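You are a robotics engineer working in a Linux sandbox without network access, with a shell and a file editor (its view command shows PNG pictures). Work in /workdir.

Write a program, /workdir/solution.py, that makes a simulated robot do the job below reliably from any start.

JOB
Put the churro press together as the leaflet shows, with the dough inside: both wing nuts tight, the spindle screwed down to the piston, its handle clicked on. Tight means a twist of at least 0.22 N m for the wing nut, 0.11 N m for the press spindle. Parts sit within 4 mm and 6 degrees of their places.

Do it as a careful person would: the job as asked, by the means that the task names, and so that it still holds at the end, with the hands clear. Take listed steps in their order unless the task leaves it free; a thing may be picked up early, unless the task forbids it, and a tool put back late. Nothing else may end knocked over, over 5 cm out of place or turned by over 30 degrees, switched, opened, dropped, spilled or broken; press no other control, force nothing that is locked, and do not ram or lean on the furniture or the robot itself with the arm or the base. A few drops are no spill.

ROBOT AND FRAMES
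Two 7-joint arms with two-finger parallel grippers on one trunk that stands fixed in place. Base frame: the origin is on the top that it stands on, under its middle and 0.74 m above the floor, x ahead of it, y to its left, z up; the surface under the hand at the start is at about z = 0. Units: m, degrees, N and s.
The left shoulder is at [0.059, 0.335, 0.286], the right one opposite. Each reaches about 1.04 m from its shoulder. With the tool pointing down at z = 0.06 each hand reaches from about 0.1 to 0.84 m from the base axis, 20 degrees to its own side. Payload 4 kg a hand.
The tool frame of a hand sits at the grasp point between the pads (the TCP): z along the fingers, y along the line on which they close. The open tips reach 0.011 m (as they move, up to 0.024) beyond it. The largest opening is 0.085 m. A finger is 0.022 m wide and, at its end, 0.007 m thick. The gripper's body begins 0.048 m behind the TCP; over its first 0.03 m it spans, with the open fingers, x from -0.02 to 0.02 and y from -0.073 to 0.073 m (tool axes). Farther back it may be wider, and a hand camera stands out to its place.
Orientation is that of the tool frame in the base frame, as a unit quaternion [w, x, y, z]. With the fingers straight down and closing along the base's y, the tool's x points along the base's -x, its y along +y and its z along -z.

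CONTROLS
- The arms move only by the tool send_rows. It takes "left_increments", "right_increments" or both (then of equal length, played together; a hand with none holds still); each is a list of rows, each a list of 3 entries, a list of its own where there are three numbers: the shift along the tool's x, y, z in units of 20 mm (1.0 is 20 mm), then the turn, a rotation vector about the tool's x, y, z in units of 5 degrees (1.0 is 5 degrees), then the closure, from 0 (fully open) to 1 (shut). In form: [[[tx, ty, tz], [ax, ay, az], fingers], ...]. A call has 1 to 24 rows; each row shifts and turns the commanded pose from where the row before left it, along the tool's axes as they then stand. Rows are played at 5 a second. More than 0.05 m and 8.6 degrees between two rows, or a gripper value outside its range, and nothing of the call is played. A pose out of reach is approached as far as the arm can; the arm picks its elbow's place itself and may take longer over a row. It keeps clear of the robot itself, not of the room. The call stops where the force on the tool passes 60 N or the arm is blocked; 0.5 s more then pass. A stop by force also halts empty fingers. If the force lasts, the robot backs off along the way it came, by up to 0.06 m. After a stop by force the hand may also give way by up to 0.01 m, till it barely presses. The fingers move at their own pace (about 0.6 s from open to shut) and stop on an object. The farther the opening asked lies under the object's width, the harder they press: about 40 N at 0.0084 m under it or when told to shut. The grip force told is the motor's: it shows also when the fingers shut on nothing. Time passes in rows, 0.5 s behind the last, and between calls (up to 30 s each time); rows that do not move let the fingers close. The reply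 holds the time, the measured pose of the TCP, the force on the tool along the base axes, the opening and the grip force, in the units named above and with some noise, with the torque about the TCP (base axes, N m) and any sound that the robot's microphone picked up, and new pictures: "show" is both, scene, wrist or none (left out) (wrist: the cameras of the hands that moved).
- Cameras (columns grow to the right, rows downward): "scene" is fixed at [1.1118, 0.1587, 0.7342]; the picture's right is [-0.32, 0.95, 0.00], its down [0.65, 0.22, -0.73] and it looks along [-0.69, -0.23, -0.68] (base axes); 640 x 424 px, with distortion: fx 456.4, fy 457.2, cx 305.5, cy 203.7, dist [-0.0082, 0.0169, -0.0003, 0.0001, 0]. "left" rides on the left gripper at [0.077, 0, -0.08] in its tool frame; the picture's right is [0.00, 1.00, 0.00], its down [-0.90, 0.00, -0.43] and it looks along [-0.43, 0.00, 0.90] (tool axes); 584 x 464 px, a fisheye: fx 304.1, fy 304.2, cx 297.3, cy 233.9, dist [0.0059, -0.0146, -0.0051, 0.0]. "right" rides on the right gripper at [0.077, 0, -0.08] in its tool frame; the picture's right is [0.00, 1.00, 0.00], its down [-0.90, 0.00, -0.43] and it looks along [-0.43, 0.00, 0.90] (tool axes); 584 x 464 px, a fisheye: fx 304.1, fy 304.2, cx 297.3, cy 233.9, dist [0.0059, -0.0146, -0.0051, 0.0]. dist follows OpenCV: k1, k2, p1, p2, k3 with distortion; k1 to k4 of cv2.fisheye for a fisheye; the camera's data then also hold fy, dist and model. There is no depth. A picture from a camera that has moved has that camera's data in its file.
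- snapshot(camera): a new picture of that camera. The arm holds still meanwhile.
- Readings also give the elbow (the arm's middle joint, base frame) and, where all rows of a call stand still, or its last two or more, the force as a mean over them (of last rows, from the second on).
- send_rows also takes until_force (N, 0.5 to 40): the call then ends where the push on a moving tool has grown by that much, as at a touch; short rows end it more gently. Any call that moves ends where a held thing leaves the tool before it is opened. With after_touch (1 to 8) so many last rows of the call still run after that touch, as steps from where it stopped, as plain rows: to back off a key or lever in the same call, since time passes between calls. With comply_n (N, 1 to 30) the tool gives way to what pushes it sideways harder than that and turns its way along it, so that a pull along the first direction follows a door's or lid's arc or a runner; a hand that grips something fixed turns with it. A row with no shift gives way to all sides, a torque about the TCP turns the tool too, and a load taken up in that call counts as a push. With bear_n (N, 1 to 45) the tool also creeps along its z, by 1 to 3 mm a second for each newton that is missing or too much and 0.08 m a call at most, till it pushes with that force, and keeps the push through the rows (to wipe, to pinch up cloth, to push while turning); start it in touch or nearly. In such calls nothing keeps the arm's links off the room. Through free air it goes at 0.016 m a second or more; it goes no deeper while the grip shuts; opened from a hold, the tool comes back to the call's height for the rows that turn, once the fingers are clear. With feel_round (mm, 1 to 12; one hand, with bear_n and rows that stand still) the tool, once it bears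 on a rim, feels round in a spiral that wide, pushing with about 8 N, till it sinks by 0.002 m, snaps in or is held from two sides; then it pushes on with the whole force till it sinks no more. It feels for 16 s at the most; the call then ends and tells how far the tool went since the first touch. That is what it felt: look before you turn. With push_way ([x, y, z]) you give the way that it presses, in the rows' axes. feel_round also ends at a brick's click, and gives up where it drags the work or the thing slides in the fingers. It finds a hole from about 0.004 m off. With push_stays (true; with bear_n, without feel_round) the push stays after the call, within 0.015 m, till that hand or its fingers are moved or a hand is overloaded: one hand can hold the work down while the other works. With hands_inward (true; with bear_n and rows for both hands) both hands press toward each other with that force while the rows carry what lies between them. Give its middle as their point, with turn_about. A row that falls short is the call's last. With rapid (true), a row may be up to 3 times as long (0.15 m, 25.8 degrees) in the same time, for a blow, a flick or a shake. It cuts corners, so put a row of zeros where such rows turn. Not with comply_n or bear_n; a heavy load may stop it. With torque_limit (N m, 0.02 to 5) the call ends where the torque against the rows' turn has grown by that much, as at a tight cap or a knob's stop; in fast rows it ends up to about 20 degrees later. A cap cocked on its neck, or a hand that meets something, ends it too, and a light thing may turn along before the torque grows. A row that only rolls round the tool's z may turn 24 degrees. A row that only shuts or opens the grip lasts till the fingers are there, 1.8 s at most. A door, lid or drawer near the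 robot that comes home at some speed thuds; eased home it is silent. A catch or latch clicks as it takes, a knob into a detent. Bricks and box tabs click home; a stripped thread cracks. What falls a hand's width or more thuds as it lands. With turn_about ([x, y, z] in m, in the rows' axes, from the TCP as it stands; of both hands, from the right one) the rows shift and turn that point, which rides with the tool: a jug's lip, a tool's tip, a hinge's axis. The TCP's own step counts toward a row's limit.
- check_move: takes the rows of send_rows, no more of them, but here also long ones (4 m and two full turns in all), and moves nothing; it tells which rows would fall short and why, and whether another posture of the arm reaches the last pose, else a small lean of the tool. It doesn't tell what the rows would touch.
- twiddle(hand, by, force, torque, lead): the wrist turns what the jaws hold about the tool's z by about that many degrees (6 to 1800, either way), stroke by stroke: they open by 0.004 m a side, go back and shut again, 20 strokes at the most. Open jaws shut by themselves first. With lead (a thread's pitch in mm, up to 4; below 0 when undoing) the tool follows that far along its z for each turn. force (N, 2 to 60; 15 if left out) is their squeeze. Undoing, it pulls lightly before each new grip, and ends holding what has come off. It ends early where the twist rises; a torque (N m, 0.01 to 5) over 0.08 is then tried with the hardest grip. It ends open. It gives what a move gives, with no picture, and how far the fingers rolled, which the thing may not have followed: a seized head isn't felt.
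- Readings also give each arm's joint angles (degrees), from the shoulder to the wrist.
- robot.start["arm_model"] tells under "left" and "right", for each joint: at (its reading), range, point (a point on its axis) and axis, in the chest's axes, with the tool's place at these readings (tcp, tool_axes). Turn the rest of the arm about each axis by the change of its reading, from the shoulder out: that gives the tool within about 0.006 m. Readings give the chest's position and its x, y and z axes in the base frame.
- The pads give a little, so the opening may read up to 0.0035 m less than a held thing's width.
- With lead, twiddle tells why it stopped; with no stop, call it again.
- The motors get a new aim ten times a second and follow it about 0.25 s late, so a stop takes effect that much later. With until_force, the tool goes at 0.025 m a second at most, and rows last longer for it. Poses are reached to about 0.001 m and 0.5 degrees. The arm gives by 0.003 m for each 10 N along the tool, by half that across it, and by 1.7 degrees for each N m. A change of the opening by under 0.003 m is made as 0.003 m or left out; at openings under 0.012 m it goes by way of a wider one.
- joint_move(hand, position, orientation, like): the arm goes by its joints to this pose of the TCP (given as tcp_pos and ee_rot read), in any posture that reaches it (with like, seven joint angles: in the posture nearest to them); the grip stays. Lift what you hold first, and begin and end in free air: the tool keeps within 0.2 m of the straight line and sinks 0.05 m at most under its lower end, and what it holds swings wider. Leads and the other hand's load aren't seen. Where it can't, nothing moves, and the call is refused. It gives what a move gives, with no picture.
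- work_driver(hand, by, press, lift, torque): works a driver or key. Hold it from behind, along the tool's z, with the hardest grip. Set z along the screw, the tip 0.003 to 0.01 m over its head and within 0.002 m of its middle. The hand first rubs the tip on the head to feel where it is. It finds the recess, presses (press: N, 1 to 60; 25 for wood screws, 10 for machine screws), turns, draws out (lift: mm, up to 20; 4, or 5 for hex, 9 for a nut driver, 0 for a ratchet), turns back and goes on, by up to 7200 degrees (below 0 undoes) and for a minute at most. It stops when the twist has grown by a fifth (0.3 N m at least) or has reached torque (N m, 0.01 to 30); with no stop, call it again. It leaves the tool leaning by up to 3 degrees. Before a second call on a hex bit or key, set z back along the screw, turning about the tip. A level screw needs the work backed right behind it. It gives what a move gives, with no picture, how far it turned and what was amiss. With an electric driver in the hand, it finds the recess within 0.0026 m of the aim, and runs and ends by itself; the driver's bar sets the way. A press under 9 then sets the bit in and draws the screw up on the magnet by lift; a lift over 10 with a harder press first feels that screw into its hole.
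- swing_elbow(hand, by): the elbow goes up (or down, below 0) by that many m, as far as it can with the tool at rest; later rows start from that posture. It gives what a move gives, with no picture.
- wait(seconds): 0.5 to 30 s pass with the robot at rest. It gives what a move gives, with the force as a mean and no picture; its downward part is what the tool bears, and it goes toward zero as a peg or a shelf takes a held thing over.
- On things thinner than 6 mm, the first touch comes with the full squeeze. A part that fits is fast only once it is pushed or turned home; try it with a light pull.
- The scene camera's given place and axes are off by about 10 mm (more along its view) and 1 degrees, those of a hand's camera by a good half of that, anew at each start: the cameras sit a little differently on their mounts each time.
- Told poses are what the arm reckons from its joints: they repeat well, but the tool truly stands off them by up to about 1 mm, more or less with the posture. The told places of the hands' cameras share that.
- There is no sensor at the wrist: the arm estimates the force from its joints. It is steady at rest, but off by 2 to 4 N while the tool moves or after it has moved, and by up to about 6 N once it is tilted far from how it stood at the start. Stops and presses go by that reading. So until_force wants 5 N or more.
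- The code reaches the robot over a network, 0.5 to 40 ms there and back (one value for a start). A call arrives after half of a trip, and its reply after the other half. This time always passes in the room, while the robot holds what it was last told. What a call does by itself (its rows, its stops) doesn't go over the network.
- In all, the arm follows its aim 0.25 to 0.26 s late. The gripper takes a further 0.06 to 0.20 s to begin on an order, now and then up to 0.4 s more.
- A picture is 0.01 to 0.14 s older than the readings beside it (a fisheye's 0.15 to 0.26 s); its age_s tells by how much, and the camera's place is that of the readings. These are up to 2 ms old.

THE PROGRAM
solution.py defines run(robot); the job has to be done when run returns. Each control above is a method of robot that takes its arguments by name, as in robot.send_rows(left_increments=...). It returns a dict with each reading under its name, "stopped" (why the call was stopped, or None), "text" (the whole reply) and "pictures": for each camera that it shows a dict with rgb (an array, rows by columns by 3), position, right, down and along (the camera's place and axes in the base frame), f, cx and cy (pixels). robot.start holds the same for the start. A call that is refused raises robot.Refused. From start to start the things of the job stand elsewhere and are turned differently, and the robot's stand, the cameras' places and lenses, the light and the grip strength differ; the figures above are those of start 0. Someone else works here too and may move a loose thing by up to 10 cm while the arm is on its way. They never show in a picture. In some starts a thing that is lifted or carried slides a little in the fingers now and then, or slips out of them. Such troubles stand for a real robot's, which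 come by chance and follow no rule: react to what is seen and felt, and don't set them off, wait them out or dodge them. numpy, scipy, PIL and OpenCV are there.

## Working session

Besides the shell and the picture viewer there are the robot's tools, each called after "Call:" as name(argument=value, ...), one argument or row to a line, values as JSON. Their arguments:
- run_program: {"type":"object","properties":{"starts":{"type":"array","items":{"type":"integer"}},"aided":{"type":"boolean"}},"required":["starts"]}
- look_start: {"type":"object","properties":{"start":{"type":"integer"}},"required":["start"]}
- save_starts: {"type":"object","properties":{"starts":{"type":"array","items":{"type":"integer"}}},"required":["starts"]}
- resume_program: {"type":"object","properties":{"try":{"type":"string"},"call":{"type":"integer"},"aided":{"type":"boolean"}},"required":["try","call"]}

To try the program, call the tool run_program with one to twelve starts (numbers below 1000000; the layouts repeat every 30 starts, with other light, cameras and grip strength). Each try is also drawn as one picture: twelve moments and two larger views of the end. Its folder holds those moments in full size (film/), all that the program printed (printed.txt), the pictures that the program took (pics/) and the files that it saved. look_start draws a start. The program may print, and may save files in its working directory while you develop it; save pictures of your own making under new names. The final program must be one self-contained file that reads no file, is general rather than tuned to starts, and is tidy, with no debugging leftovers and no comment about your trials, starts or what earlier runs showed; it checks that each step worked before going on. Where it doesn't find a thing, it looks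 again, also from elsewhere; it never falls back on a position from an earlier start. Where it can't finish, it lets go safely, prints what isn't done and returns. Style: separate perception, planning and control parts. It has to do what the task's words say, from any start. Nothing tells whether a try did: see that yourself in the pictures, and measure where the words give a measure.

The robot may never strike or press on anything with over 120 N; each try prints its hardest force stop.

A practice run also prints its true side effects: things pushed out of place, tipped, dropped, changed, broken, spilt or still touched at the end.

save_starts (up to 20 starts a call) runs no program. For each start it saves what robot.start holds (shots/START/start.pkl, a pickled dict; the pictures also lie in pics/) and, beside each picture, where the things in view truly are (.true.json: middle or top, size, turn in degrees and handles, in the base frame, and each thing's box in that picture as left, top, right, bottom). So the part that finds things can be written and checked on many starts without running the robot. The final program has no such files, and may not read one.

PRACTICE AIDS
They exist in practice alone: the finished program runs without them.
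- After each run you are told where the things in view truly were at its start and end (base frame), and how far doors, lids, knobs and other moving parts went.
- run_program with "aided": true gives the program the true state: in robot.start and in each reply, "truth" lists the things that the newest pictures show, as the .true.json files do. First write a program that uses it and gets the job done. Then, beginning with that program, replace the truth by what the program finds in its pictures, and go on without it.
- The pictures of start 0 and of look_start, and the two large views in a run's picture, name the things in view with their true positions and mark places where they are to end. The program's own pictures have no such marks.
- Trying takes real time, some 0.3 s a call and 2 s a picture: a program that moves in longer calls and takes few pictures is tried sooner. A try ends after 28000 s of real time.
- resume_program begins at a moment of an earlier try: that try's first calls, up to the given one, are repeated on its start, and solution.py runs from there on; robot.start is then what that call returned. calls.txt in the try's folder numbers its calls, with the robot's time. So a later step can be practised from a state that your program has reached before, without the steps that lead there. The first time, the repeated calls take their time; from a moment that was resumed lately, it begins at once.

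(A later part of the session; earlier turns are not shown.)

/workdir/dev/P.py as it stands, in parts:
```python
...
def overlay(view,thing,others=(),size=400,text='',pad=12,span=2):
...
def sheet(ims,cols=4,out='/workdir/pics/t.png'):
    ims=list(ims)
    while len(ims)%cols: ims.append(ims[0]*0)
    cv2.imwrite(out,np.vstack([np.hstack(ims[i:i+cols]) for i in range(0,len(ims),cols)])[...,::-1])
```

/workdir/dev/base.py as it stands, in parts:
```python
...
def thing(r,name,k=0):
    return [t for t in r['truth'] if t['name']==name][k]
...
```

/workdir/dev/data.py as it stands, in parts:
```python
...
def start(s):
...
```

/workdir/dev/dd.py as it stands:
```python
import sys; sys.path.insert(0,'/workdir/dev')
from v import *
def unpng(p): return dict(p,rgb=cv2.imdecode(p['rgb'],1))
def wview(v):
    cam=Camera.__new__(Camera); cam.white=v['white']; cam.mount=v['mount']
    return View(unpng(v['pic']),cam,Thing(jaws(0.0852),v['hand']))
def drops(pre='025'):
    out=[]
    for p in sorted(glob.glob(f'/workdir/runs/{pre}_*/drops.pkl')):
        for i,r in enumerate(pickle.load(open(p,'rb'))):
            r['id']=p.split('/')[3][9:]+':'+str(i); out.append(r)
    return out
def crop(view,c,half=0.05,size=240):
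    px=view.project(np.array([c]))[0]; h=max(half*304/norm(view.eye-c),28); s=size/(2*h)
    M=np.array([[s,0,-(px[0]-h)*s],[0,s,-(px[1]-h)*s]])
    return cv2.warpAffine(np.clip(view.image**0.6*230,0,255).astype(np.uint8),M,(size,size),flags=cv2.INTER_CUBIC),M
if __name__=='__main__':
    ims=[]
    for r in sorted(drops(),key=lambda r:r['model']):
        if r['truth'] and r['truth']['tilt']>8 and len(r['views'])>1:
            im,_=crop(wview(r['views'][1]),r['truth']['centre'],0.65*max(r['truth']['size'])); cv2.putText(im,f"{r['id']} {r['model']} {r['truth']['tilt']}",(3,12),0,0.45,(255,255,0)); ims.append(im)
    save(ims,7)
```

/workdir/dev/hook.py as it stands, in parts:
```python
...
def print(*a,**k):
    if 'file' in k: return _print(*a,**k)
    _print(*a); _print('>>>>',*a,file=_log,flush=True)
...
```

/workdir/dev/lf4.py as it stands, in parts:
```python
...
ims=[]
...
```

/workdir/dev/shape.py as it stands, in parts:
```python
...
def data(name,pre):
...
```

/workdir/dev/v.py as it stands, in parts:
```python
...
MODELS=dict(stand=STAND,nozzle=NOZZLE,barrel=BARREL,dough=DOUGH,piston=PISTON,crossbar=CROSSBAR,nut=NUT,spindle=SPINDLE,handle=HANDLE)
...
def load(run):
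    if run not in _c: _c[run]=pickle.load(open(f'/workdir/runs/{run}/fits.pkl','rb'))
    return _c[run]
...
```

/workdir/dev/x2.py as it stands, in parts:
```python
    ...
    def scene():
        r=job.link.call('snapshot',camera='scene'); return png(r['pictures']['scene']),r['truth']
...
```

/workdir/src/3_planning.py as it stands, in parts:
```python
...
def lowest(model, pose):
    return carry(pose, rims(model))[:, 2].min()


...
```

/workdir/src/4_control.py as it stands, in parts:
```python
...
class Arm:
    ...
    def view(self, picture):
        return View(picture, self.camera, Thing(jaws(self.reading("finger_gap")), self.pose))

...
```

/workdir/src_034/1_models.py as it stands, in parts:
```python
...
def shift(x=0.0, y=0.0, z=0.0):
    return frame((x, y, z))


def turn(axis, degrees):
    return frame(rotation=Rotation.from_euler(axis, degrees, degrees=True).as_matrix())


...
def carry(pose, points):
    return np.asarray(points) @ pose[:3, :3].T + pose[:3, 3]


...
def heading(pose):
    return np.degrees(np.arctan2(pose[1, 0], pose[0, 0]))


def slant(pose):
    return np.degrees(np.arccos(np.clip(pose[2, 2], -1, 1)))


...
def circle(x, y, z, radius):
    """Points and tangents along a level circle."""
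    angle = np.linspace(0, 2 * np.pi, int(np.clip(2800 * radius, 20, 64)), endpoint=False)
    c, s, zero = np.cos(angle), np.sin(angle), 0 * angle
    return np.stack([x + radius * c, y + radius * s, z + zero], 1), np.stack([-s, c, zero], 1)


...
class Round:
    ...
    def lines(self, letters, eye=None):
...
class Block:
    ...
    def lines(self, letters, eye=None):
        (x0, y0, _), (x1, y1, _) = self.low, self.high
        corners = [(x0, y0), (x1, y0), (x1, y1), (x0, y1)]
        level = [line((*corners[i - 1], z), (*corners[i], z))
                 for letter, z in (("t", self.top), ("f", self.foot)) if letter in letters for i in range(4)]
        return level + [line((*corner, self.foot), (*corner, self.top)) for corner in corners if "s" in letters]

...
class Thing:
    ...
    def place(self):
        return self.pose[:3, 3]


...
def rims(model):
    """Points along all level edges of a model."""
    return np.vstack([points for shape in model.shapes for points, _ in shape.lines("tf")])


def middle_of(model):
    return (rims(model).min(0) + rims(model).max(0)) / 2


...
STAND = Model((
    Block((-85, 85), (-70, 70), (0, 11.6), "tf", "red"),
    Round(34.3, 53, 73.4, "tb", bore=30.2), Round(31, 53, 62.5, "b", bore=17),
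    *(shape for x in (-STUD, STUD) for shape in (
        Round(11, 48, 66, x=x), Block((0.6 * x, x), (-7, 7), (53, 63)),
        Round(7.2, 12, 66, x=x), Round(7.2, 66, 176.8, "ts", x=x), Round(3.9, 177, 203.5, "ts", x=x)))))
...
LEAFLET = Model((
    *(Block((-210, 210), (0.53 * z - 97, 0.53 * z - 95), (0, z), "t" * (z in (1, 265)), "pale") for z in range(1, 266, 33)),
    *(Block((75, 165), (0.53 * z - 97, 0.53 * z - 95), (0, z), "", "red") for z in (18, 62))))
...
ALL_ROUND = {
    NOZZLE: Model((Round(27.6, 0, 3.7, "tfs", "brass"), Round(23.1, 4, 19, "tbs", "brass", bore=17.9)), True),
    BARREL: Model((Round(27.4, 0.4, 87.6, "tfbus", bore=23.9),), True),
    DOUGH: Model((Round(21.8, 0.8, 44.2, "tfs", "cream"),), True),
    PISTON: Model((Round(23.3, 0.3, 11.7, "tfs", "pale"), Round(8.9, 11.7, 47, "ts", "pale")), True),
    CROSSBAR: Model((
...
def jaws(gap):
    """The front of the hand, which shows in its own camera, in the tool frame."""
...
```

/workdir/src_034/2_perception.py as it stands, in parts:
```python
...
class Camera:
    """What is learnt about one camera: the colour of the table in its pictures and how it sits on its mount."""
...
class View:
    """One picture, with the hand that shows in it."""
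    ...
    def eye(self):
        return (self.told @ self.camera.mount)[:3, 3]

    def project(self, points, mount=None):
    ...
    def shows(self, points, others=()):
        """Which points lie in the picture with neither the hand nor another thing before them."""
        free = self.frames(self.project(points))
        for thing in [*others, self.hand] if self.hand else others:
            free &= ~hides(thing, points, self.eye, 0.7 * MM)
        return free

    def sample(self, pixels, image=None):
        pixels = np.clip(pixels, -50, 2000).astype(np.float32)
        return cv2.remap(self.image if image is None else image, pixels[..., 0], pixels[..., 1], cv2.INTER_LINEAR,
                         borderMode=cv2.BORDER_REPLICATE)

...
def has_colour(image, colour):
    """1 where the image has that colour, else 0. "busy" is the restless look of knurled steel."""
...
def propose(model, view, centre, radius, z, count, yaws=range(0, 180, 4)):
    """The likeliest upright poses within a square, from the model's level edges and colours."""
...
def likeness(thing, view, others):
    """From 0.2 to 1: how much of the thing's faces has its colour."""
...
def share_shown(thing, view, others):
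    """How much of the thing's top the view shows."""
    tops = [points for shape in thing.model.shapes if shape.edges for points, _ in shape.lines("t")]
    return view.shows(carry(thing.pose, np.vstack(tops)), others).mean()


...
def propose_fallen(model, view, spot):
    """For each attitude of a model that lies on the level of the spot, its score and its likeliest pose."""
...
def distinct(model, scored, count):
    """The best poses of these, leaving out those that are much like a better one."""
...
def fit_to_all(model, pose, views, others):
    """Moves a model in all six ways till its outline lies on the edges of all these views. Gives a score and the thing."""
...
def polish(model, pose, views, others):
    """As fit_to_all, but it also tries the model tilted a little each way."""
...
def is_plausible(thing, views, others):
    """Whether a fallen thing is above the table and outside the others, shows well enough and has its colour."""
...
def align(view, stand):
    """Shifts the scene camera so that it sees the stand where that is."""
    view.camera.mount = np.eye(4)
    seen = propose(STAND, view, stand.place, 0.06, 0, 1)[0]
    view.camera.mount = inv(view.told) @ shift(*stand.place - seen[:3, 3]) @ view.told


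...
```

```bash
cd /workdir/dev; export OMP_NUM_THREADS=1 OPENBLAS_NUM_THREADS=1; cat > k1.py <<'EOF'
from dd import *
K=pickle.load(open(sys.argv[1]+'/kept.pkl','rb')); c=np.array(eval(sys.argv[2])); ims=[]
for i,r in enumerate(K):
    print(i,r['kind'],r['model'],r['n'])
for i in map(int,sys.argv[3:]):
    for v in K[i]['views']:
        im,_=crop(wview(v),c,0.07,400); ims.append(im)
sheet(ims,3)
EOF
python k1.py ../runs/035_start77 "(0.609,0.295,0.026)" 3 4 | head -8; cd ..; sed -n '/second wing nut: done/,/SPOTS/p' runs/035_start77/log.txt | grep -v "take.search\|survey" | cut -c1-170 | tail -22
```

```text
0 search spindle 330
1 search spindle 340
2 search spindle 350
3 search spindle 360
4 search spindle 370
5 search spindle 380
6 search spindle 390
7 search spindle 400
309 snapshot right look_down.look
      fit use.calibrate stand q0.99 at[479.8, -26.9, -7.3] h38.6 tilt0.1 moved[-2.5, 4.3, -7.3] 
      fit use.calibrate stand q0.37 at[491.2, -43.4, -2.7] h49.0 tilt0.3 moved[-10.9, 2.3, -2.7] 
310 t479 R travel.follow.play 14  p[478.3, -26.2, 269.7] y96 J7 -126 J3 -16 e0.65 F[-0.3, 0.0, -0.8] T-0.08 g85.3/0.0  
311 snapshot right look_down.look
      fit use.calibrate stand q0.95 at[484.7, -31.0, -7.8] h38.9 tilt0.3 moved[0.2, 5.0, -7.8] 
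      fit use.calibrate stand q0.37 at[488.3, -53.8, -2.7] h53.7 tilt0.2 moved[-5.3, 1.9, -2.7] 
312 t485 R travel.follow.play 24  p[482.8, -30.7, 269.5] y-104 J7 17 J3 -54 e0.61 F[-0.6, -0.1, 0.4] T-0.01 g85.3/0.1  
313 snapshot right look_down.look
      fit use.calibrate stand q0.66 at[481.2, -30.8, -0.5] h38.9 tilt0.1 moved[-10.8, -11.5, -0.5] 
      fit use.calibrate stand q0.90 at[475.1, -31.5, -6.5] h38.7 tilt0.6 moved[-1.6, 0.5, -6.5] 
314 t489 R travel.follow.play 15  p[473.3, -30.7, 269.3] y-24 J7 87 J3 -74 e0.57 F[1.0, -0.7, 0.1] T-0.13 g85.3/0.1  
315 snapshot right look_down.look
      fit use.calibrate stand q0.96 at[479.9, -36.6, -12.1] h38.6 tilt0.2 moved[-0.1, -7.1, -12.1] 
      fit use.calibrate stand q0.58 at[477.3, -33.7, 2.8] h32.6 tilt0.5 moved[-10.8, -11.4, 2.8] 
      CAL [480.1 -32.1  -0. ] 40.2 q0.89 [ 0.3  3.3 -6.8] [  2.6  18.2 -19.5]
316 t494 R travel.follow.play 24  p[309.8, -413.8, 419.6] y180 J7 29 J3 -46 e0.70 F[-0.2, -1.5, -0.5] T-0.14 g85.3/0.1  
317 t496 R travel.follow.play 8  p[269.8, -509.2, 419.9] y141 J7 7 J3 -38 e0.70 F[-0.1, -0.4, -0.6] T-0.07 g85.3/0.1  
318 t499 L look_at_scene.park_by_joints.go_by_joints joint_move  p[269.9, 509.6, 419.5] y-140 J7 0 J3 2 e0.70 F[-0.9, 0.1, 1.0] T-0.04 g85.3/0.1  
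319 t502 R look_at_scene.park_by_joints.go_by_joints joint_move  p[269.6, -510.2, 420.4] y141 J7 2 J3 -2 e0.71 F[0.6, -0.8, -0.7] T-0.1 g85.3/0.1  
320 snapshot scene 
      SPOTS [[633, 287], [600, 303], [480, -32], [493, 147], [493, 287], [493, 427], [633, 147]] leaflet [(array([209., 255.]), 42)] []
```

View /workdir/pics/t.png

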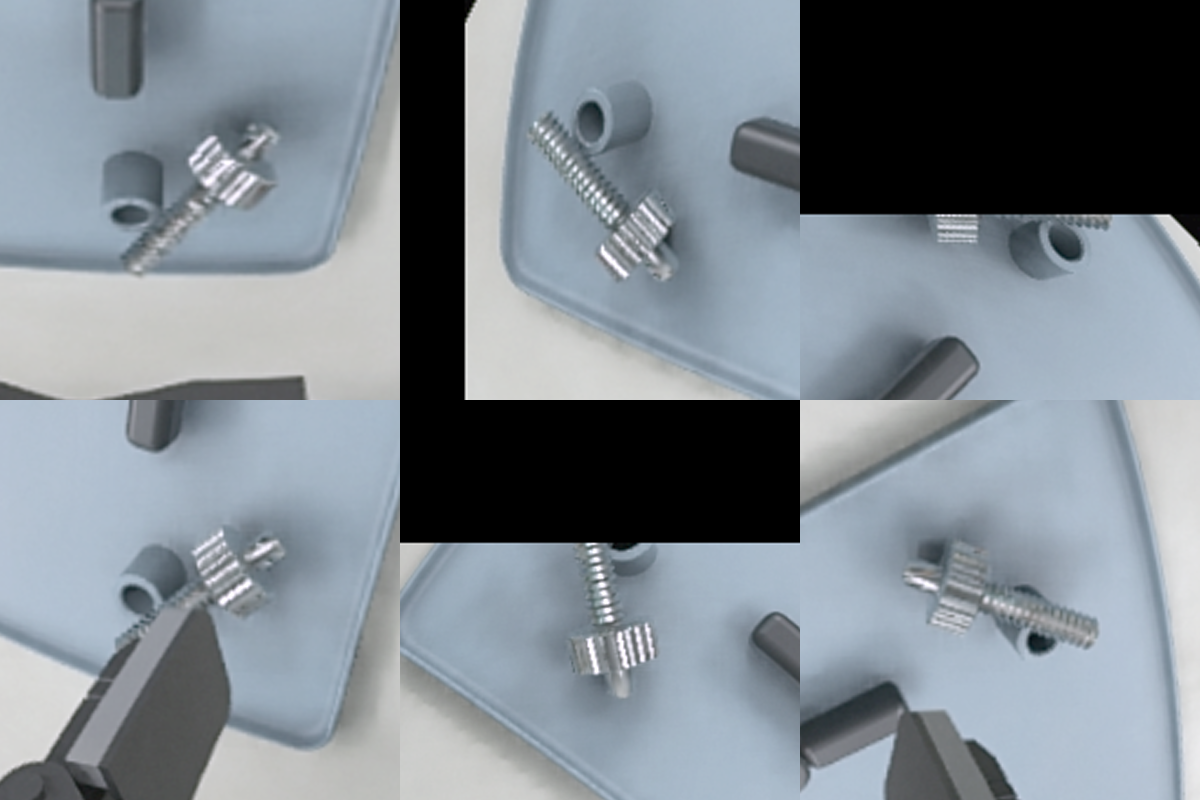

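```bash
cd /workdir/dev; export OMP_NUM_THREADS=1 OPENBLAS_NUM_THREADS=1; cat > k2.py <<'EOF'
from dd import *
NM={v:k for k,v in MODELS.items()}
K=pickle.load(open(sys.argv[1]+'/kept.pkl','rb')); ims=[]
for i in map(int,sys.argv[2:]):
    r=K[i]; views=[wview(v) for v in r['views']]; model=ALL_ROUND[MODELS[r['model']]]; others=[Thing(MODELS[n],p) for n,p in r['others']]; spots=r['spots']
    print('others',[n for n,p in r['others']], [v.eye.round(2) for v in views])
    poses=[pose for view in views for pose in distinct(model,[e for spot in spots for e in propose_fallen(model,view,spot)],8+len(spots))]
    fits=sorted([fit_to_all(model,p,views,others) for p in poses],key=lambda e:-e[0])
    for sc,t in fits[:5]: print(round(sc),'q%.2f'%t.worth,(carry(t.pose,middle_of(model))*1e3).round(),round(slant(t.pose)),is_plausible(t,views,others))
    for sc,t in fits[:1]:
        sc,t=polish(model,t.pose,views,others); print('pol',round(sc),'q%.2f'%t.worth,(carry(t.pose,middle_of(model))*1e3).round(),round(slant(t.pose)),is_plausible(t,views,others),lowest(model,t.pose))
        ims+=[overlay(v,t,others,400) for v in views]
sheet(ims,3)
EOF
python k2.py ../runs/035_start77 0 1
```

```text
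others ['stand', 'nozzle', 'barrel', 'dough', 'piston', 'crossbar', 'nut', 'nut', 'handle'] [array([0.6 , 0.22, 0.21]), array([0.71, 0.27, 0.21]), array([0.62, 0.36, 0.21])]
131 q0.58 [609. 293.  23.] 107 True
68 q0.47 [608. 292.  15.] 108 False
59 q0.48 [571. 218.  28.] 79 False
58 q0.46 [611. 291.  19.] 128 False
52 q0.47 [577. 220.  22.] 82 False
pol 182 q0.67 [609. 293.  25.] 110 True 0.0037377493368612943
others ['stand', 'nozzle', 'barrel', 'dough', 'piston', 'crossbar', 'nut', 'nut', 'handle'] [array([0.57, 0.24, 0.21]), array([0.67, 0.29, 0.21]), array([0.59, 0.37, 0.21])]
142 q0.60 [609. 294.  27.] 114 True
133 q0.58 [608. 293.  23.] 103 True
87 q0.50 [612. 292.  17.] 70 True
77 q0.48 [607. 286.   8.] 90 False
46 q0.43 [609. 293.  13.] 102 False
pol 184 q0.67 [609. 293.  25.] 110 True 0.003395356550211906
```

View /workdir/pics/t.png

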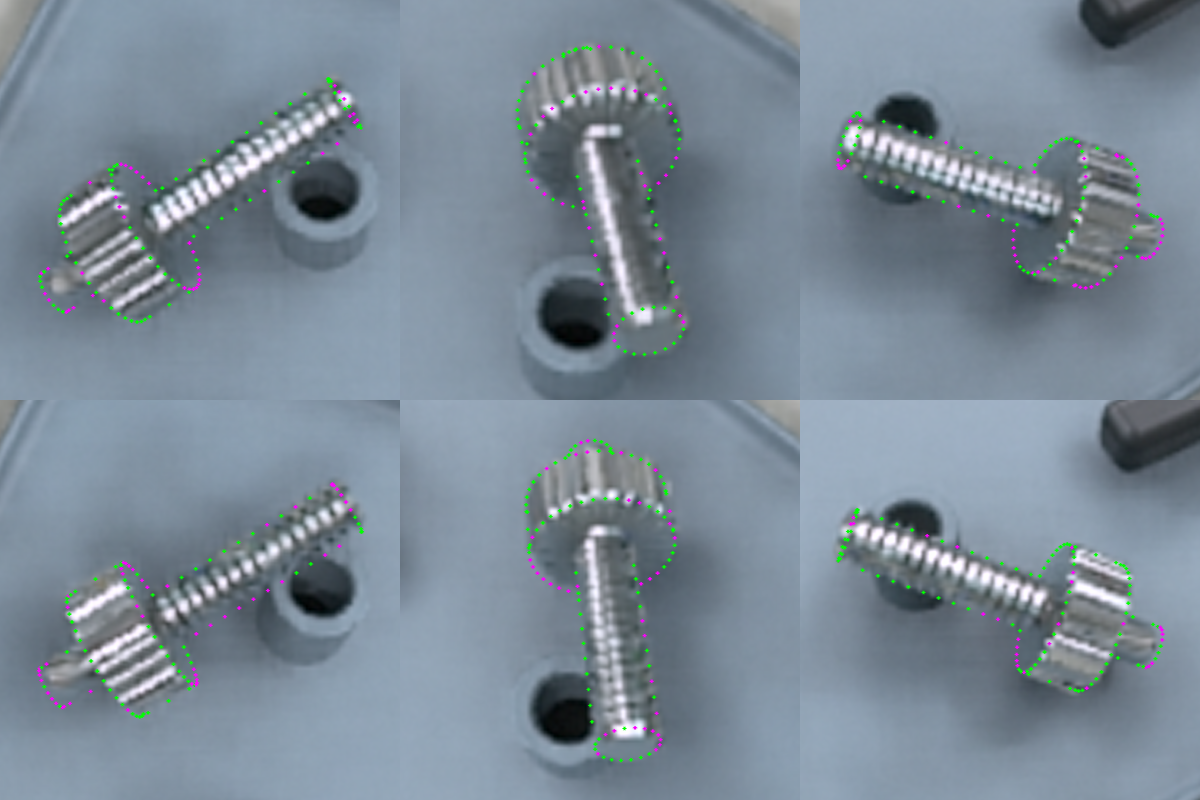

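```bash
cd /workdir; sed -n '/nowhere to be seen/,$p' runs/035_start77/log.txt | grep -v "check_move\|set_fingers\|go_by_joints\|snapshot" | sed -E 's/J7 .* F/F/' | cut -c1-150 | grep -E "fit .*spindle|PLAN|>>>>|stopped|reach_in" | head -40; echo; head -c 2500 dev/m1neg.txt; echo; cat dev/m1.py | head -30
```

```text
>>>> spindle: it is nowhere to be seen
      fit survey.search spindle q0.70 at[41.0, -19.5, 3.9] h0.0 tilt0.0 moved[-0.3, 0.3, -0.1] 
      PLAN left cost 1.6 of 203 best 0.0 tilt 8 yaw 120 at [ 43. -22.  74.] way 150
      fit survey.search spindle q0.71 at[41.0, -19.1, 4.1] h-0.0 tilt0.0 moved[-1.8, 0.8, 0.1] 
      PLAN left cost 1.6 of 203 best 0.0 tilt 8 yaw 120 at [ 43. -22.  74.] way 150
      fit fit_part.take spindle q0.53 at[43.4, -19.5, 3.6] h0.0 tilt0.0 moved[2.4, -0.4, -0.5] 
>>>> spindle: it is not where it was
      PLAN left cost 1.6 of 203 best 0.0 tilt 8 yaw 150 at [ 44. -21.  74.] way 150
      fit survey.search spindle q0.53 at[-32.7, -22.8, 3.9] h-0.0 tilt0.0 moved[1.4, -0.7, -0.1] 
      fit survey.search spindle q0.59 at[639.3, 270.1, 4.4] h0.0 tilt0.0 moved[-0.8, 6.1, 0.4] 
      fit survey.search spindle q0.64 at[602.8, 274.6, 3.9] h0.0 tilt0.0 moved[-1.2, -1.4, -0.1] 
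      PLAN left cost 0.0 of 116 best 0.0 tilt 0 yaw 165 at [603. 275.  73.] way 105
      fit fit_part.take spindle q0.20 at[603.4, 274.5, 3.5] h0.0 tilt0.0 moved[0.5, -0.1, -0.4] 
>>>> spindle: it is not where it was
      PLAN left cost 0.0 of 116 best 0.0 tilt 0 yaw -165 at [603. 275.  73.] way 105
      fit survey.search spindle q0.59 at[621.0, 293.5, 3.9] h-0.0 tilt0.0 moved[1.6, -2.1, -0.1] 
      PLAN left cost 0.0 of 113 best 0.0 tilt 0 yaw -165 at [621. 294.  73.] way 105
      fit fit_part.take spindle q0.50 at[624.7, 291.5, 3.0] h-0.0 tilt0.0 moved[3.7, -2.1, -0.9] 
>>>> spindle: it is not where it was
      PLAN left cost 0.0 of 113 best 0.0 tilt 0 yaw -135 at [621. 294.  73.] way 105
      fit survey.search spindle q0.54 at[610.5, 306.0, 4.2] h-0.0 tilt0.0 moved[3.0, 5.0, 0.2] 
      fit survey.search spindle q0.51 at[40.3, -13.6, 4.3] h0.0 tilt0.0 moved[-3.9, 0.2, 0.3] 
      fit survey.search spindle q0.65 at[443.2, -64.2, 4.5] h0.0 tilt0.0 moved[4.4, 2.2, 0.5] 
      fit survey.search spindle q0.52 at[639.2, 270.3, 4.3] h0.0 tilt0.0 moved[-0.9, 6.3, 0.3] 
      fit survey.search spindle q0.67 at[282.4, 145.0, 3.9] h-0.0 tilt0.0 moved[-1.8, -1.4, -0.1] 
      PLAN left cost 0.0 of 204 best 0.0 tilt 0 yaw 135 at [282. 145.  73.] way 105
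      fit fit_part.take spindle q0.69 at[283.7, 147.8, 3.9] h0.0 tilt0.0 moved[1.3, 2.9, -0.0] 
586 t923 L reach_in.lower.play 10 until_force=8 p[283.8, 146.1, 73.3] y135 F[2.0, -1.0, 4.3] T-0.05 g53.6/0.5  
>>>> spindle: the fingers closed to 0.0 mm
      PLAN left cost 0.0 of 204 best 0.0 tilt 0 yaw 165 at [282. 145.  73.] way 105
      fit survey.search spindle q0.72 at[279.8, 152.3, 5.0] h0.0 tilt0.0 moved[-2.6, 2.8, 1.0] 
      PLAN left cost 0.0 of 198 best 0.0 tilt 0 yaw 165 at [280. 152.  74.] way 105
      fit fit_part.take spindle q0.81 at[281.5, 152.3, 4.2] h0.0 tilt0.1 moved[1.7, -0.0, -0.8] 
599 t935 L reach_in.lower.play 10 until_force=8 p[281.8, 152.4, 92.5] y165 F[-0.3, 0.8, -0.6] T-0.11 g53.6/0.0 stopped in row 5 (left hand): the force
>>>> spindle: the fingers met something on their way in
>>>> Giving up: the spindle could not be fitted. Not done: spindle, handle

 1 1:1   barrel   z 67 tilt   0 -> crossbar  18s
10 20:1  barrel   z 67 tilt   0 -> spindle 156 err 12.6 q0.46 near press barrel 13 11s
17 24:1  barrel   z -1 tilt  90 -> spindle  94 err 31.0 q0.55 near press barrel 31 11s
33 28:1  barrel   z -6 tilt  90 -> handle 137 err 114.7 q0.57 near press barrel 115 29s
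42 29:1  barrel   z 57 tilt  21 -> nozzle  10s
51 3:1   barrel   z  2 tilt 167 -> piston  9s
60 8:1   barrel   z  4 tilt   0 -> dough  7s
 4 1:4   crossbar z  4 tilt   0 -> spindle 103 err 115.4 q0.64 near press handle 17 11s
13 20:4  crossbar z  4 tilt  13 -> handle 179 err 53.7 q0.69 near press handle 4 37s
20 24:4  crossbar z  0 tilt 172 -> handle 160 err 27.6 q0.48 near press crossbar 28 35s
27 26:4  crossbar z  9 tilt  87 -> nozzle  20s
36 28:4  crossbar z  4 tilt   0 -> dough  11s
45 29:4  crossbar z  4 tilt   6 -> handle 172 err 116.1 q0.89 near press handle 2 39s
54 3:4   crossbar z  0 tilt  90 -> dough  88 err 48.3 q0.92 near churro dough plug 2 17s
 2 1:2   dough    z -5 tilt  90 -> spindle  91 err 23.2 q0.47 near churro dough plug 23 19s
11 20:2  dough    z  0 tilt  90 -> nozzle  16s
18 24:2  dough    z  4 tilt   0 -> handle  33s
25 26:2  dough    z -3 tilt  90 -> crossbar  30s
34 28:2  dough    z  4 tilt   0 -> nozzle  16s
43 29:2  dough    z  0 tilt 180 -> crossbar  30s
52 3:2   dough    z -7 tilt  90 -> handle  33s
61 8:2   dough    z  4 tilt   0 -> piston  14s
 8 1:8   handle   z  4 tilt   0 -> nut  51s
31 26:8  handle   z205 tilt   5 -> piston  41 err 75.6 q0.50 near press handle 76 17s
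40 28:8  handle   z  4 tilt   0 -> piston  17s
49 29:8  handle   z  4 tilt   5 -> nozzle  16s
58 3:8   handle   z -1 tilt  16 -> piston  10s
66 8:7   handle   z  4 tilt   0 -> spindle 107 err 15.7 q0.58 near press handle 16 19s
 0 1:0   nozzle   z 63 tilt   0 -> spindle  30 err 28.9 q0.48 near churro press stand 2 16s
 9 20:0  nozzle   z 63 tilt   0 -> piston  13s
16 24:0  nozzle   z  4 tilt   0 -> crossbar  24s
24 26:0  nozzle   z 63 tilt   0 -> piston  13s
32 28:0  nozzle   z -7 tilt 150 -> handle 121 err 40.1 q0.57 near star nozzle 40 30s
41 29:0  nozzle   z  4 tilt   0 -> nut  90 err  8.2 q0.72 near star nozzle 8 41s
50 3:0   nozzle   z 63 tilt   0 -> spindle 100 err 84.2 q0.50 near star nozzle 84 11s
59 8:0   nozzle   z 63 tilt   0 -> spindle  11s
 5 1:5   nut      z -1 tilt 128 -> crossbar  17s
 6 1:6   nut      z199 tilt   0 -> piston  9s
14 20:5  nut      z -1 tilt 128 -> barrel  97 err 24.8 q0.51 near wing nut 25 15s
21 24:5  nut      z199 tilt
"""search_fallen on the drops: true model (2x2 tiles, offset), or with 'neg' a wrong model"""
from dd import *
from multiprocessing import Pool
D=[r for r in drops() if r['truth'] and len(r['views'])==3]
neg='neg' in sys.argv
import P
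def one(k):
    r=D[k]; t=r['truth']; rng=np.random.default_rng(k); name=r['model']
    if neg: name=rng.choice([n for n in MODELS if n not in('stand',name)])
    m=ALL_ROUND[MODELS[name]]; vs=[wview(v) for v in r['views']]
    oth=[Thing(MODELS[n],p) for n,p in r['bench'] if n=='stand']
    floor=0.004 if t['foot_top_z'][0]<0.02 else t['foot_top_z'][0]
    spot=np.array([*(t['centre'][:2]+rng.uniform(-0.055,0.055,2)),floor]); t0=time.time()
    P.SURE_FIT=0.4
    b=search_fallen(m,vs,[spot+(x,y,0) for x in(-TILE,TILE) for y in(-TILE,TILE)],oth)
    s=f"{k:2d} {r['id']:5s} {r['model']:8s} z{t['foot_top_z'][0]*1e3:3.0f} tilt {t['tilt']:3.0f} -> {name if neg else ''} "
    if b:
        c=carry(b.pose,middle_of(m)); near=min(r['all'],key=lambda a:norm(c-a['centre']))
        s+=f"{slant(b.pose):3.0f} err {norm(c-t['centre'])*1e3:4.1f} q{b.worth:.2f}"+(f" near {near['name']} {norm(c-near['centre'])*1e3:.0f}" if neg else '')
    return s+f" {time.time()-t0:.0f}s",b and b.pose
if __name__=='__main__':
    cv2.setNumThreads(1); names=[a for a in sys.argv[1:] if a!='neg']
    ks=[k for k in sorted(range(len(D)),key=lambda k:D[k]['model']) if not names or D[k]['model'] in names]; out={}
    with Pool(2) as p:
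        for k,(s,res) in zip(ks,p.imap(one,ks)): print(s,flush=True); out[k]=res
    pickle.dump(out,open('/workdir/dev/m1%s.pkl'%('neg' if neg else ''),'wb'))
```

```bash
cd /workdir/dev; export OMP_NUM_THREADS=1 OPENBLAS_NUM_THREADS=1; cat > k3.py <<'EOF'
from dd import *; import data
from multiprocessing import Pool
def ground(thing,view,others):
    pts=carry(thing.pose,circle(0,0,0,norm(rims(thing.model)[:,:2],axis=1).max()+0.012)[0])
    pts=pts[view.shows(pts,[thing,*others])]
    if len(pts)<3: return -1,-1
    s=view.sample(view.project(pts)[None]); r,g,b=np.log(s[0]).T
    return has_colour(s,'tray').mean(), ((r-g<-0.06)&((r+g)/2-b<-0.1)).mean()
def one(p):
    s=int(p.split('start')[1].split('/')[0]); d,T=data.start(s%30); F=pickle.load(open(p,'rb')); out=[]; V={}
    for f in F['fits']:
        if f['where']=='survey.search' and f['worth']>0.55:
            if f['n'] not in V:
                cam=Camera.__new__(Camera); cam.white=f['white']; cam.mount=f['mount']; V[f['n']]=View(unpng(F['pics'][f['n']]),cam,Thing(jaws(f['gap']),f['hand']))
            v=V[f['n']]; th=Thing(MODELS[f['model']],f['pose']); oth=[Thing(MODELS[n],q) for n,q in f['others']]
            w=f['worth']*likeness(th,v,oth)
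            if w<0.55 or share_shown(th,v,oth)<=0.6: continue
            near=min([t for t in T if t['name'] in MODELS],key=lambda t:norm(th.place[:2]-t['centre'][:2])); dist=norm(th.place[:2]-near['centre'][:2])
            out.append((s,f['n'],f['model'],w,th.place[:2],near['name'],dist,*ground(th,v,oth)))
    return out
if __name__=='__main__':
    cv2.setNumThreads(1)
    with Pool(2) as P_: R=sum(P_.map(one,sorted(glob.glob('/workdir/runs/0[23][845]_*/fits.pkl'))),[])
    pickle.dump(R,open('k3.pkl','wb'))
    for m in MODELS:
        t=np.array([(r[3],r[7],r[8]) for r in R if r[2]==m and r[5]==m and r[6]<0.008])
        if len(t): print(m,len(t),'q',np.percentile(t[:,0],[0,5,50]).round(2),'tray',np.percentile(t[:,1],[0,1,5,50]).round(2),'bluish',np.percentile(t[:,2],[0,1,5,50]).round(2))
    seen=set()
    for r in R:
        k=(r[0],r[2],tuple((r[4]*50).round()))
        if not(r[2]==r[5] and r[6]<0.008) and k not in seen and r[6]>0.02: seen.add(k); print(r[0],r[1],r[2],'q%.2f'%r[3],(r[4]*1e3).round(),r[5],round(r[6]*1e3),'tray %.2f %.2f'%r[7:])
EOF
timeout 570 python k3.py | cut -c1-130 | head -70
```

```text
nozzle 108 q [0.55 0.57 0.91] tray [0.59 0.72 1.   1.  ] bluish [0.62 0.83 1.   1.  ]
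barrel 91 q [0.66 0.74 0.82] tray [0.85 0.88 0.98 1.  ] bluish [1. 1. 1. 1.]
dough 170 q [0.77 0.91 0.97] tray [0.54 0.78 0.9  1.  ] bluish [0.9  0.91 0.95 1.  ]
piston 169 q [0.55 0.74 0.87] tray [0.82 0.86 0.96 1.  ] bluish [0.89 0.89 0.97 1.  ]
crossbar 93 q [0.73 0.85 0.99] tray [0.85 0.85 0.86 0.89] bluish [0.92 0.93 0.97 0.98]
nut 316 q [0.6  0.77 0.89] tray [0.76 0.97 0.98 1.  ] bluish [0.76 0.97 0.98 1.  ]
spindle 132 q [0.69 0.78 0.88] tray [0.79 1.   1.   1.  ] bluish [0.85 1.   1.   1.  ]
handle 210 q [0.59 0.73 0.89] tray [0.73 0.88 0.95 1.  ] bluish [0.75 0.88 0.98 1.  ]
1 120 spindle q0.56 [451. 289.] handle 137 tray 0.00 0.00
1 145 crossbar q0.91 [613. 105.] crossbar 55 tray 0.89 0.89
1 145 nut q0.87 [688. 105.] nut 44 tray 0.91 1.00
20 122 barrel q0.60 [610.  -2.] stand 80 tray 0.00 0.00
20 122 spindle q0.57 [496. 177.] handle 41 tray 0.92 0.96
20 147 spindle q0.57 [521. 122.] handle 48 tray 0.74 0.93
20 169 nut q0.56 [670.  89.] nut 35 tray 1.00 1.00
20 198 barrel q0.61 [607.  -2.] stand 80 tray 0.00 0.00
24 17 spindle q0.64 [ 158. -151.] barrel 32 tray 0.28 0.80
24 96 piston q0.77 [266. -61.] piston 24 tray 1.00 1.00
24 117 barrel q0.62 [494.  -4.] stand 23 tray -1.00 -1.00
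26 17 barrel q0.67 [432. -58.] stand 26 tray -1.00 -1.00
26 17 spindle q0.63 [ 124. -182.] barrel 34 tray 0.57 0.92
26 17 spindle q0.56 [ 123. -193.] barrel 30 tray 0.69 0.94
28 17 spindle q0.68 [ 160. -149.] barrel 32 tray 0.59 0.98
28 17 spindle q0.55 [ 159. -156.] barrel 30 tray 0.70 0.96
28 99 spindle q0.59 [219.  43.] piston 137 tray 0.00 0.00
29 17 spindle q0.66 [ 414. -323.] barrel 52 tray 0.28 0.79
29 42 nut q0.66 [ 573. -160.] nozzle 29 tray 0.83 0.83
29 75 nozzle q0.87 [ 591. -144.] nozzle 27 tray 1.00 1.00
29 75 nut q0.58 [ 594. -151.] nozzle 20 tray 0.60 0.60
29 98 nut q0.56 [ 589. -131.] nozzle 40 tray 0.53 0.55
29 119 barrel q0.61 [550. 105.] stand 84 tray 0.24 0.28
29 119 spindle q0.61 [496. 249.] handle 24 tray 0.86 0.92
29 144 crossbar q0.73 [542. 156.] crossbar 99 tray 0.70 0.74
29 144 nut q0.56 [537. 155.] crossbar 101 tray 0.42 0.62
29 166 nut q0.93 [616. 180.] nut 41 tray 1.00 1.00
29 210 spindle q0.57 [476. 312.] spindle 46 tray 0.89 0.92
3 126 barrel q0.72 [634. 169.] nut 51 tray 0.76 0.93
3 126 spindle q0.72 [630. 177.] nut 43 tray 0.73 0.83
3 129 spindle q0.58 [639. 170.] nut 51 tray 0.44 0.50
3 151 barrel q0.64 [633. 173.] nut 47 tray 0.44 0.50
3 151 barrel q0.60 [588. 106.] stand 85 tray 0.03 0.06
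3 151 spindle q0.64 [492. 228.] handle 40 tray 1.00 1.00
3 173 spindle q0.75 [641. 177.] nut 46 tray 0.73 0.83
3 198 spindle q0.59 [465. 287.] handle 44 tray 0.85 0.85
3 220 barrel q0.58 [422. 180.] handle 72 tray 0.41 0.53
8 16 barrel q0.59 [478.  55.] stand 22 tray -1.00 -1.00
8 16 spindle q0.57 [ 572. -262.] barrel 30 tray 0.53 0.94
8 155 crossbar q0.93 [201. 260.] spindle 41 tray 0.85 0.97
31 15 spindle q0.61 [ 154. -150.] barrel 36 tray 0.56 0.90
31 100 spindle q0.62 [452. 290.] handle 136 tray 0.00 0.00
33 16 spindle q0.57 [ 414. -328.] barrel 56 tray 0.47 0.96
33 16 spindle q0.63 [ 420. -302.] barrel 35 tray 0.57 0.92
33 40 barrel q0.56 [560. 112.] stand 79 tray 0.52 0.56
33 43 spindle q0.59 [ 346. -199.] piston 108 tray 0.36 0.38
33 66 spindle q0.60 [ 326. -195.] piston 127 tray 0.00 0.00
33 94 dough q0.98 [ 538. -310.] dough 67 tray 0.98 0.98
33 118 spindle q0.67 [314. -73.] piston 167 tray 0.00 0.00
37 15 nut q0.59 [ 356. -203.] nozzle 23 tray 0.62 0.64
37 15 spindle q0.62 [ 179. -147.] barrel 21 tray 0.74 0.96
37 15 spindle q0.66 [ 163. -140.] barrel 35 tray 0.43 0.88
37 36 spindle q0.55 [532. 206.] handle 25 tray 0.82 0.86
37 38 spindle q0.57 [ 131. -160.] barrel 56 tray 0.40 0.92
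37 47 spindle q0.61 [561.  89.] nut 98 tray 0.53 0.55
39 15 spindle q0.56 [ 157. -164.] barrel 30 tray 0.67 0.92
39 18 barrel q0.64 [515. -79.] stand 24 tray -1.00 -1.00
41 15 spindle q0.71 [ 160. -154.] barrel 29 tray 0.52 0.90
41 15 spindle q0.57 [ 168. -137.] barrel 35 tray 0.52 0.86
41 15 handle q0.56 [ 139. -143.] barrel 54 tray 0.59 0.64
41 38 barrel q0.82 [ 244. -196.] barrel 64 tray 1.00 1.00
44 15 barrel q0.59 [468. -49.] stand 21 tray -1.00 -1.00
```

```bash
cd /workdir/dev; export OMP_NUM_THREADS=1 OPENBLAS_NUM_THREADS=1; ls ../runs/035_start77/pics | grep scene; cat lf4.py | head -30; cat > k4.py <<'EOF'
from dd import *; import json, data
from PIL import Image
def load(p):
    j=json.load(open(p.replace('.png','.json'))); j['rgb']=np.array(Image.open(p).convert('RGB')); return j
ps=sorted(glob.glob('../runs/035_start77/pics/*scene.png')); print(load(ps[0]).keys())
cam=Camera(load(ps[0])); ims=[]
for p in ps[:3]:
    v=View(load(p),cam)
    for al in (0,1):
        if al: align(v,Thing(STAND,shift(.480,-.032)))
        t=Thing(LEAFLET,propose(LEAFLET,v,(0.3,0),0.45,0,1,range(0,360,3))[0]); print(p[-14:],t.place.round(3),heading(t.pose),likeness(t,v,()))
    im=v.picture['rgb'].copy()
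    for th,c in((t,(255,0,0)),(Thing(LEAFLET,shift(.249,.221)@turn('z',44)),(0,255,0))):
        for q in v.project(carry(th.pose,np.vstack([x for s in LEAFLET.shapes if s.edges or s.colour=='red' for x,_ in s.lines('t')]))): cv2.circle(im,tuple(q.astype(int)),1,c,-1)
    ims.append(im[:300,280:]); cam.mount=np.eye(4)
sheet(ims,3)
EOF
python k4.py
```

```text
000_scene.json
000_scene.png
007_scene.json
007_scene.png
361_scene.json
361_scene.png
from P import *; import data,json,os
ims=[]
for run in ['028_start37','023_start14','023_start6','022_start27']:
    s=int(run.split('start')[1]); f=sorted(glob.glob('/workdir/runs/'+run+'/pics/*scene.png'))[1]
    j=json.load(open(f[:-4]+'.json')); p=dict(j,rgb=cv2.imread(f)[...,::-1].copy())
    t=[t for t in data.start(s%30)[1] if t['name']=='leaflet'][0]; v=View(p,Camera(p))
    plane=shift(*t['centre'][:2])@turn('z',t['yaw'])@shift(y=-0.096)@turn('x',62)@shift(y=0.15)
    im,ins=v.top_view(square_grid((0,0),0.26,0.0015),plane); im=im.transpose(1,0,2)[::-1].copy()
    ims.append((np.clip(im,0,1.3)**.7*200).astype('u1')); im,ins=v.top_view(square_grid((0,0),0.26,0.005),plane); im=im.transpose(1,0,2)[::-1].copy()
    ims.append(cv2.resize((255*np.dstack([has_colour(im,c) for c in('red','busy','pale')])).astype('u1'),ims[-1].shape[:2],interpolation=0))
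sheet(ims,4)
dict_keys(['position', 'right', 'down', 'along', 'f', 'cx', 'cy', 'fy', 'dist', 'model', 'age_s', 'rgb'])
/000_scene.png [0.203 0.268 0.   ] 39.0 1
/000_scene.png [0.16  0.152 0.   ] 174.0 0.92727274
/007_scene.png [-0.077  0.359  0.   ] 171.0 0.97922075
/007_scene.png [0.227 0.243 0.   ] 42.0 1
/361_scene.png [-0.077  0.359  0.   ] 171.0 0.97922075
/361_scene.png [0.209 0.255 0.   ] 42.0 1
```

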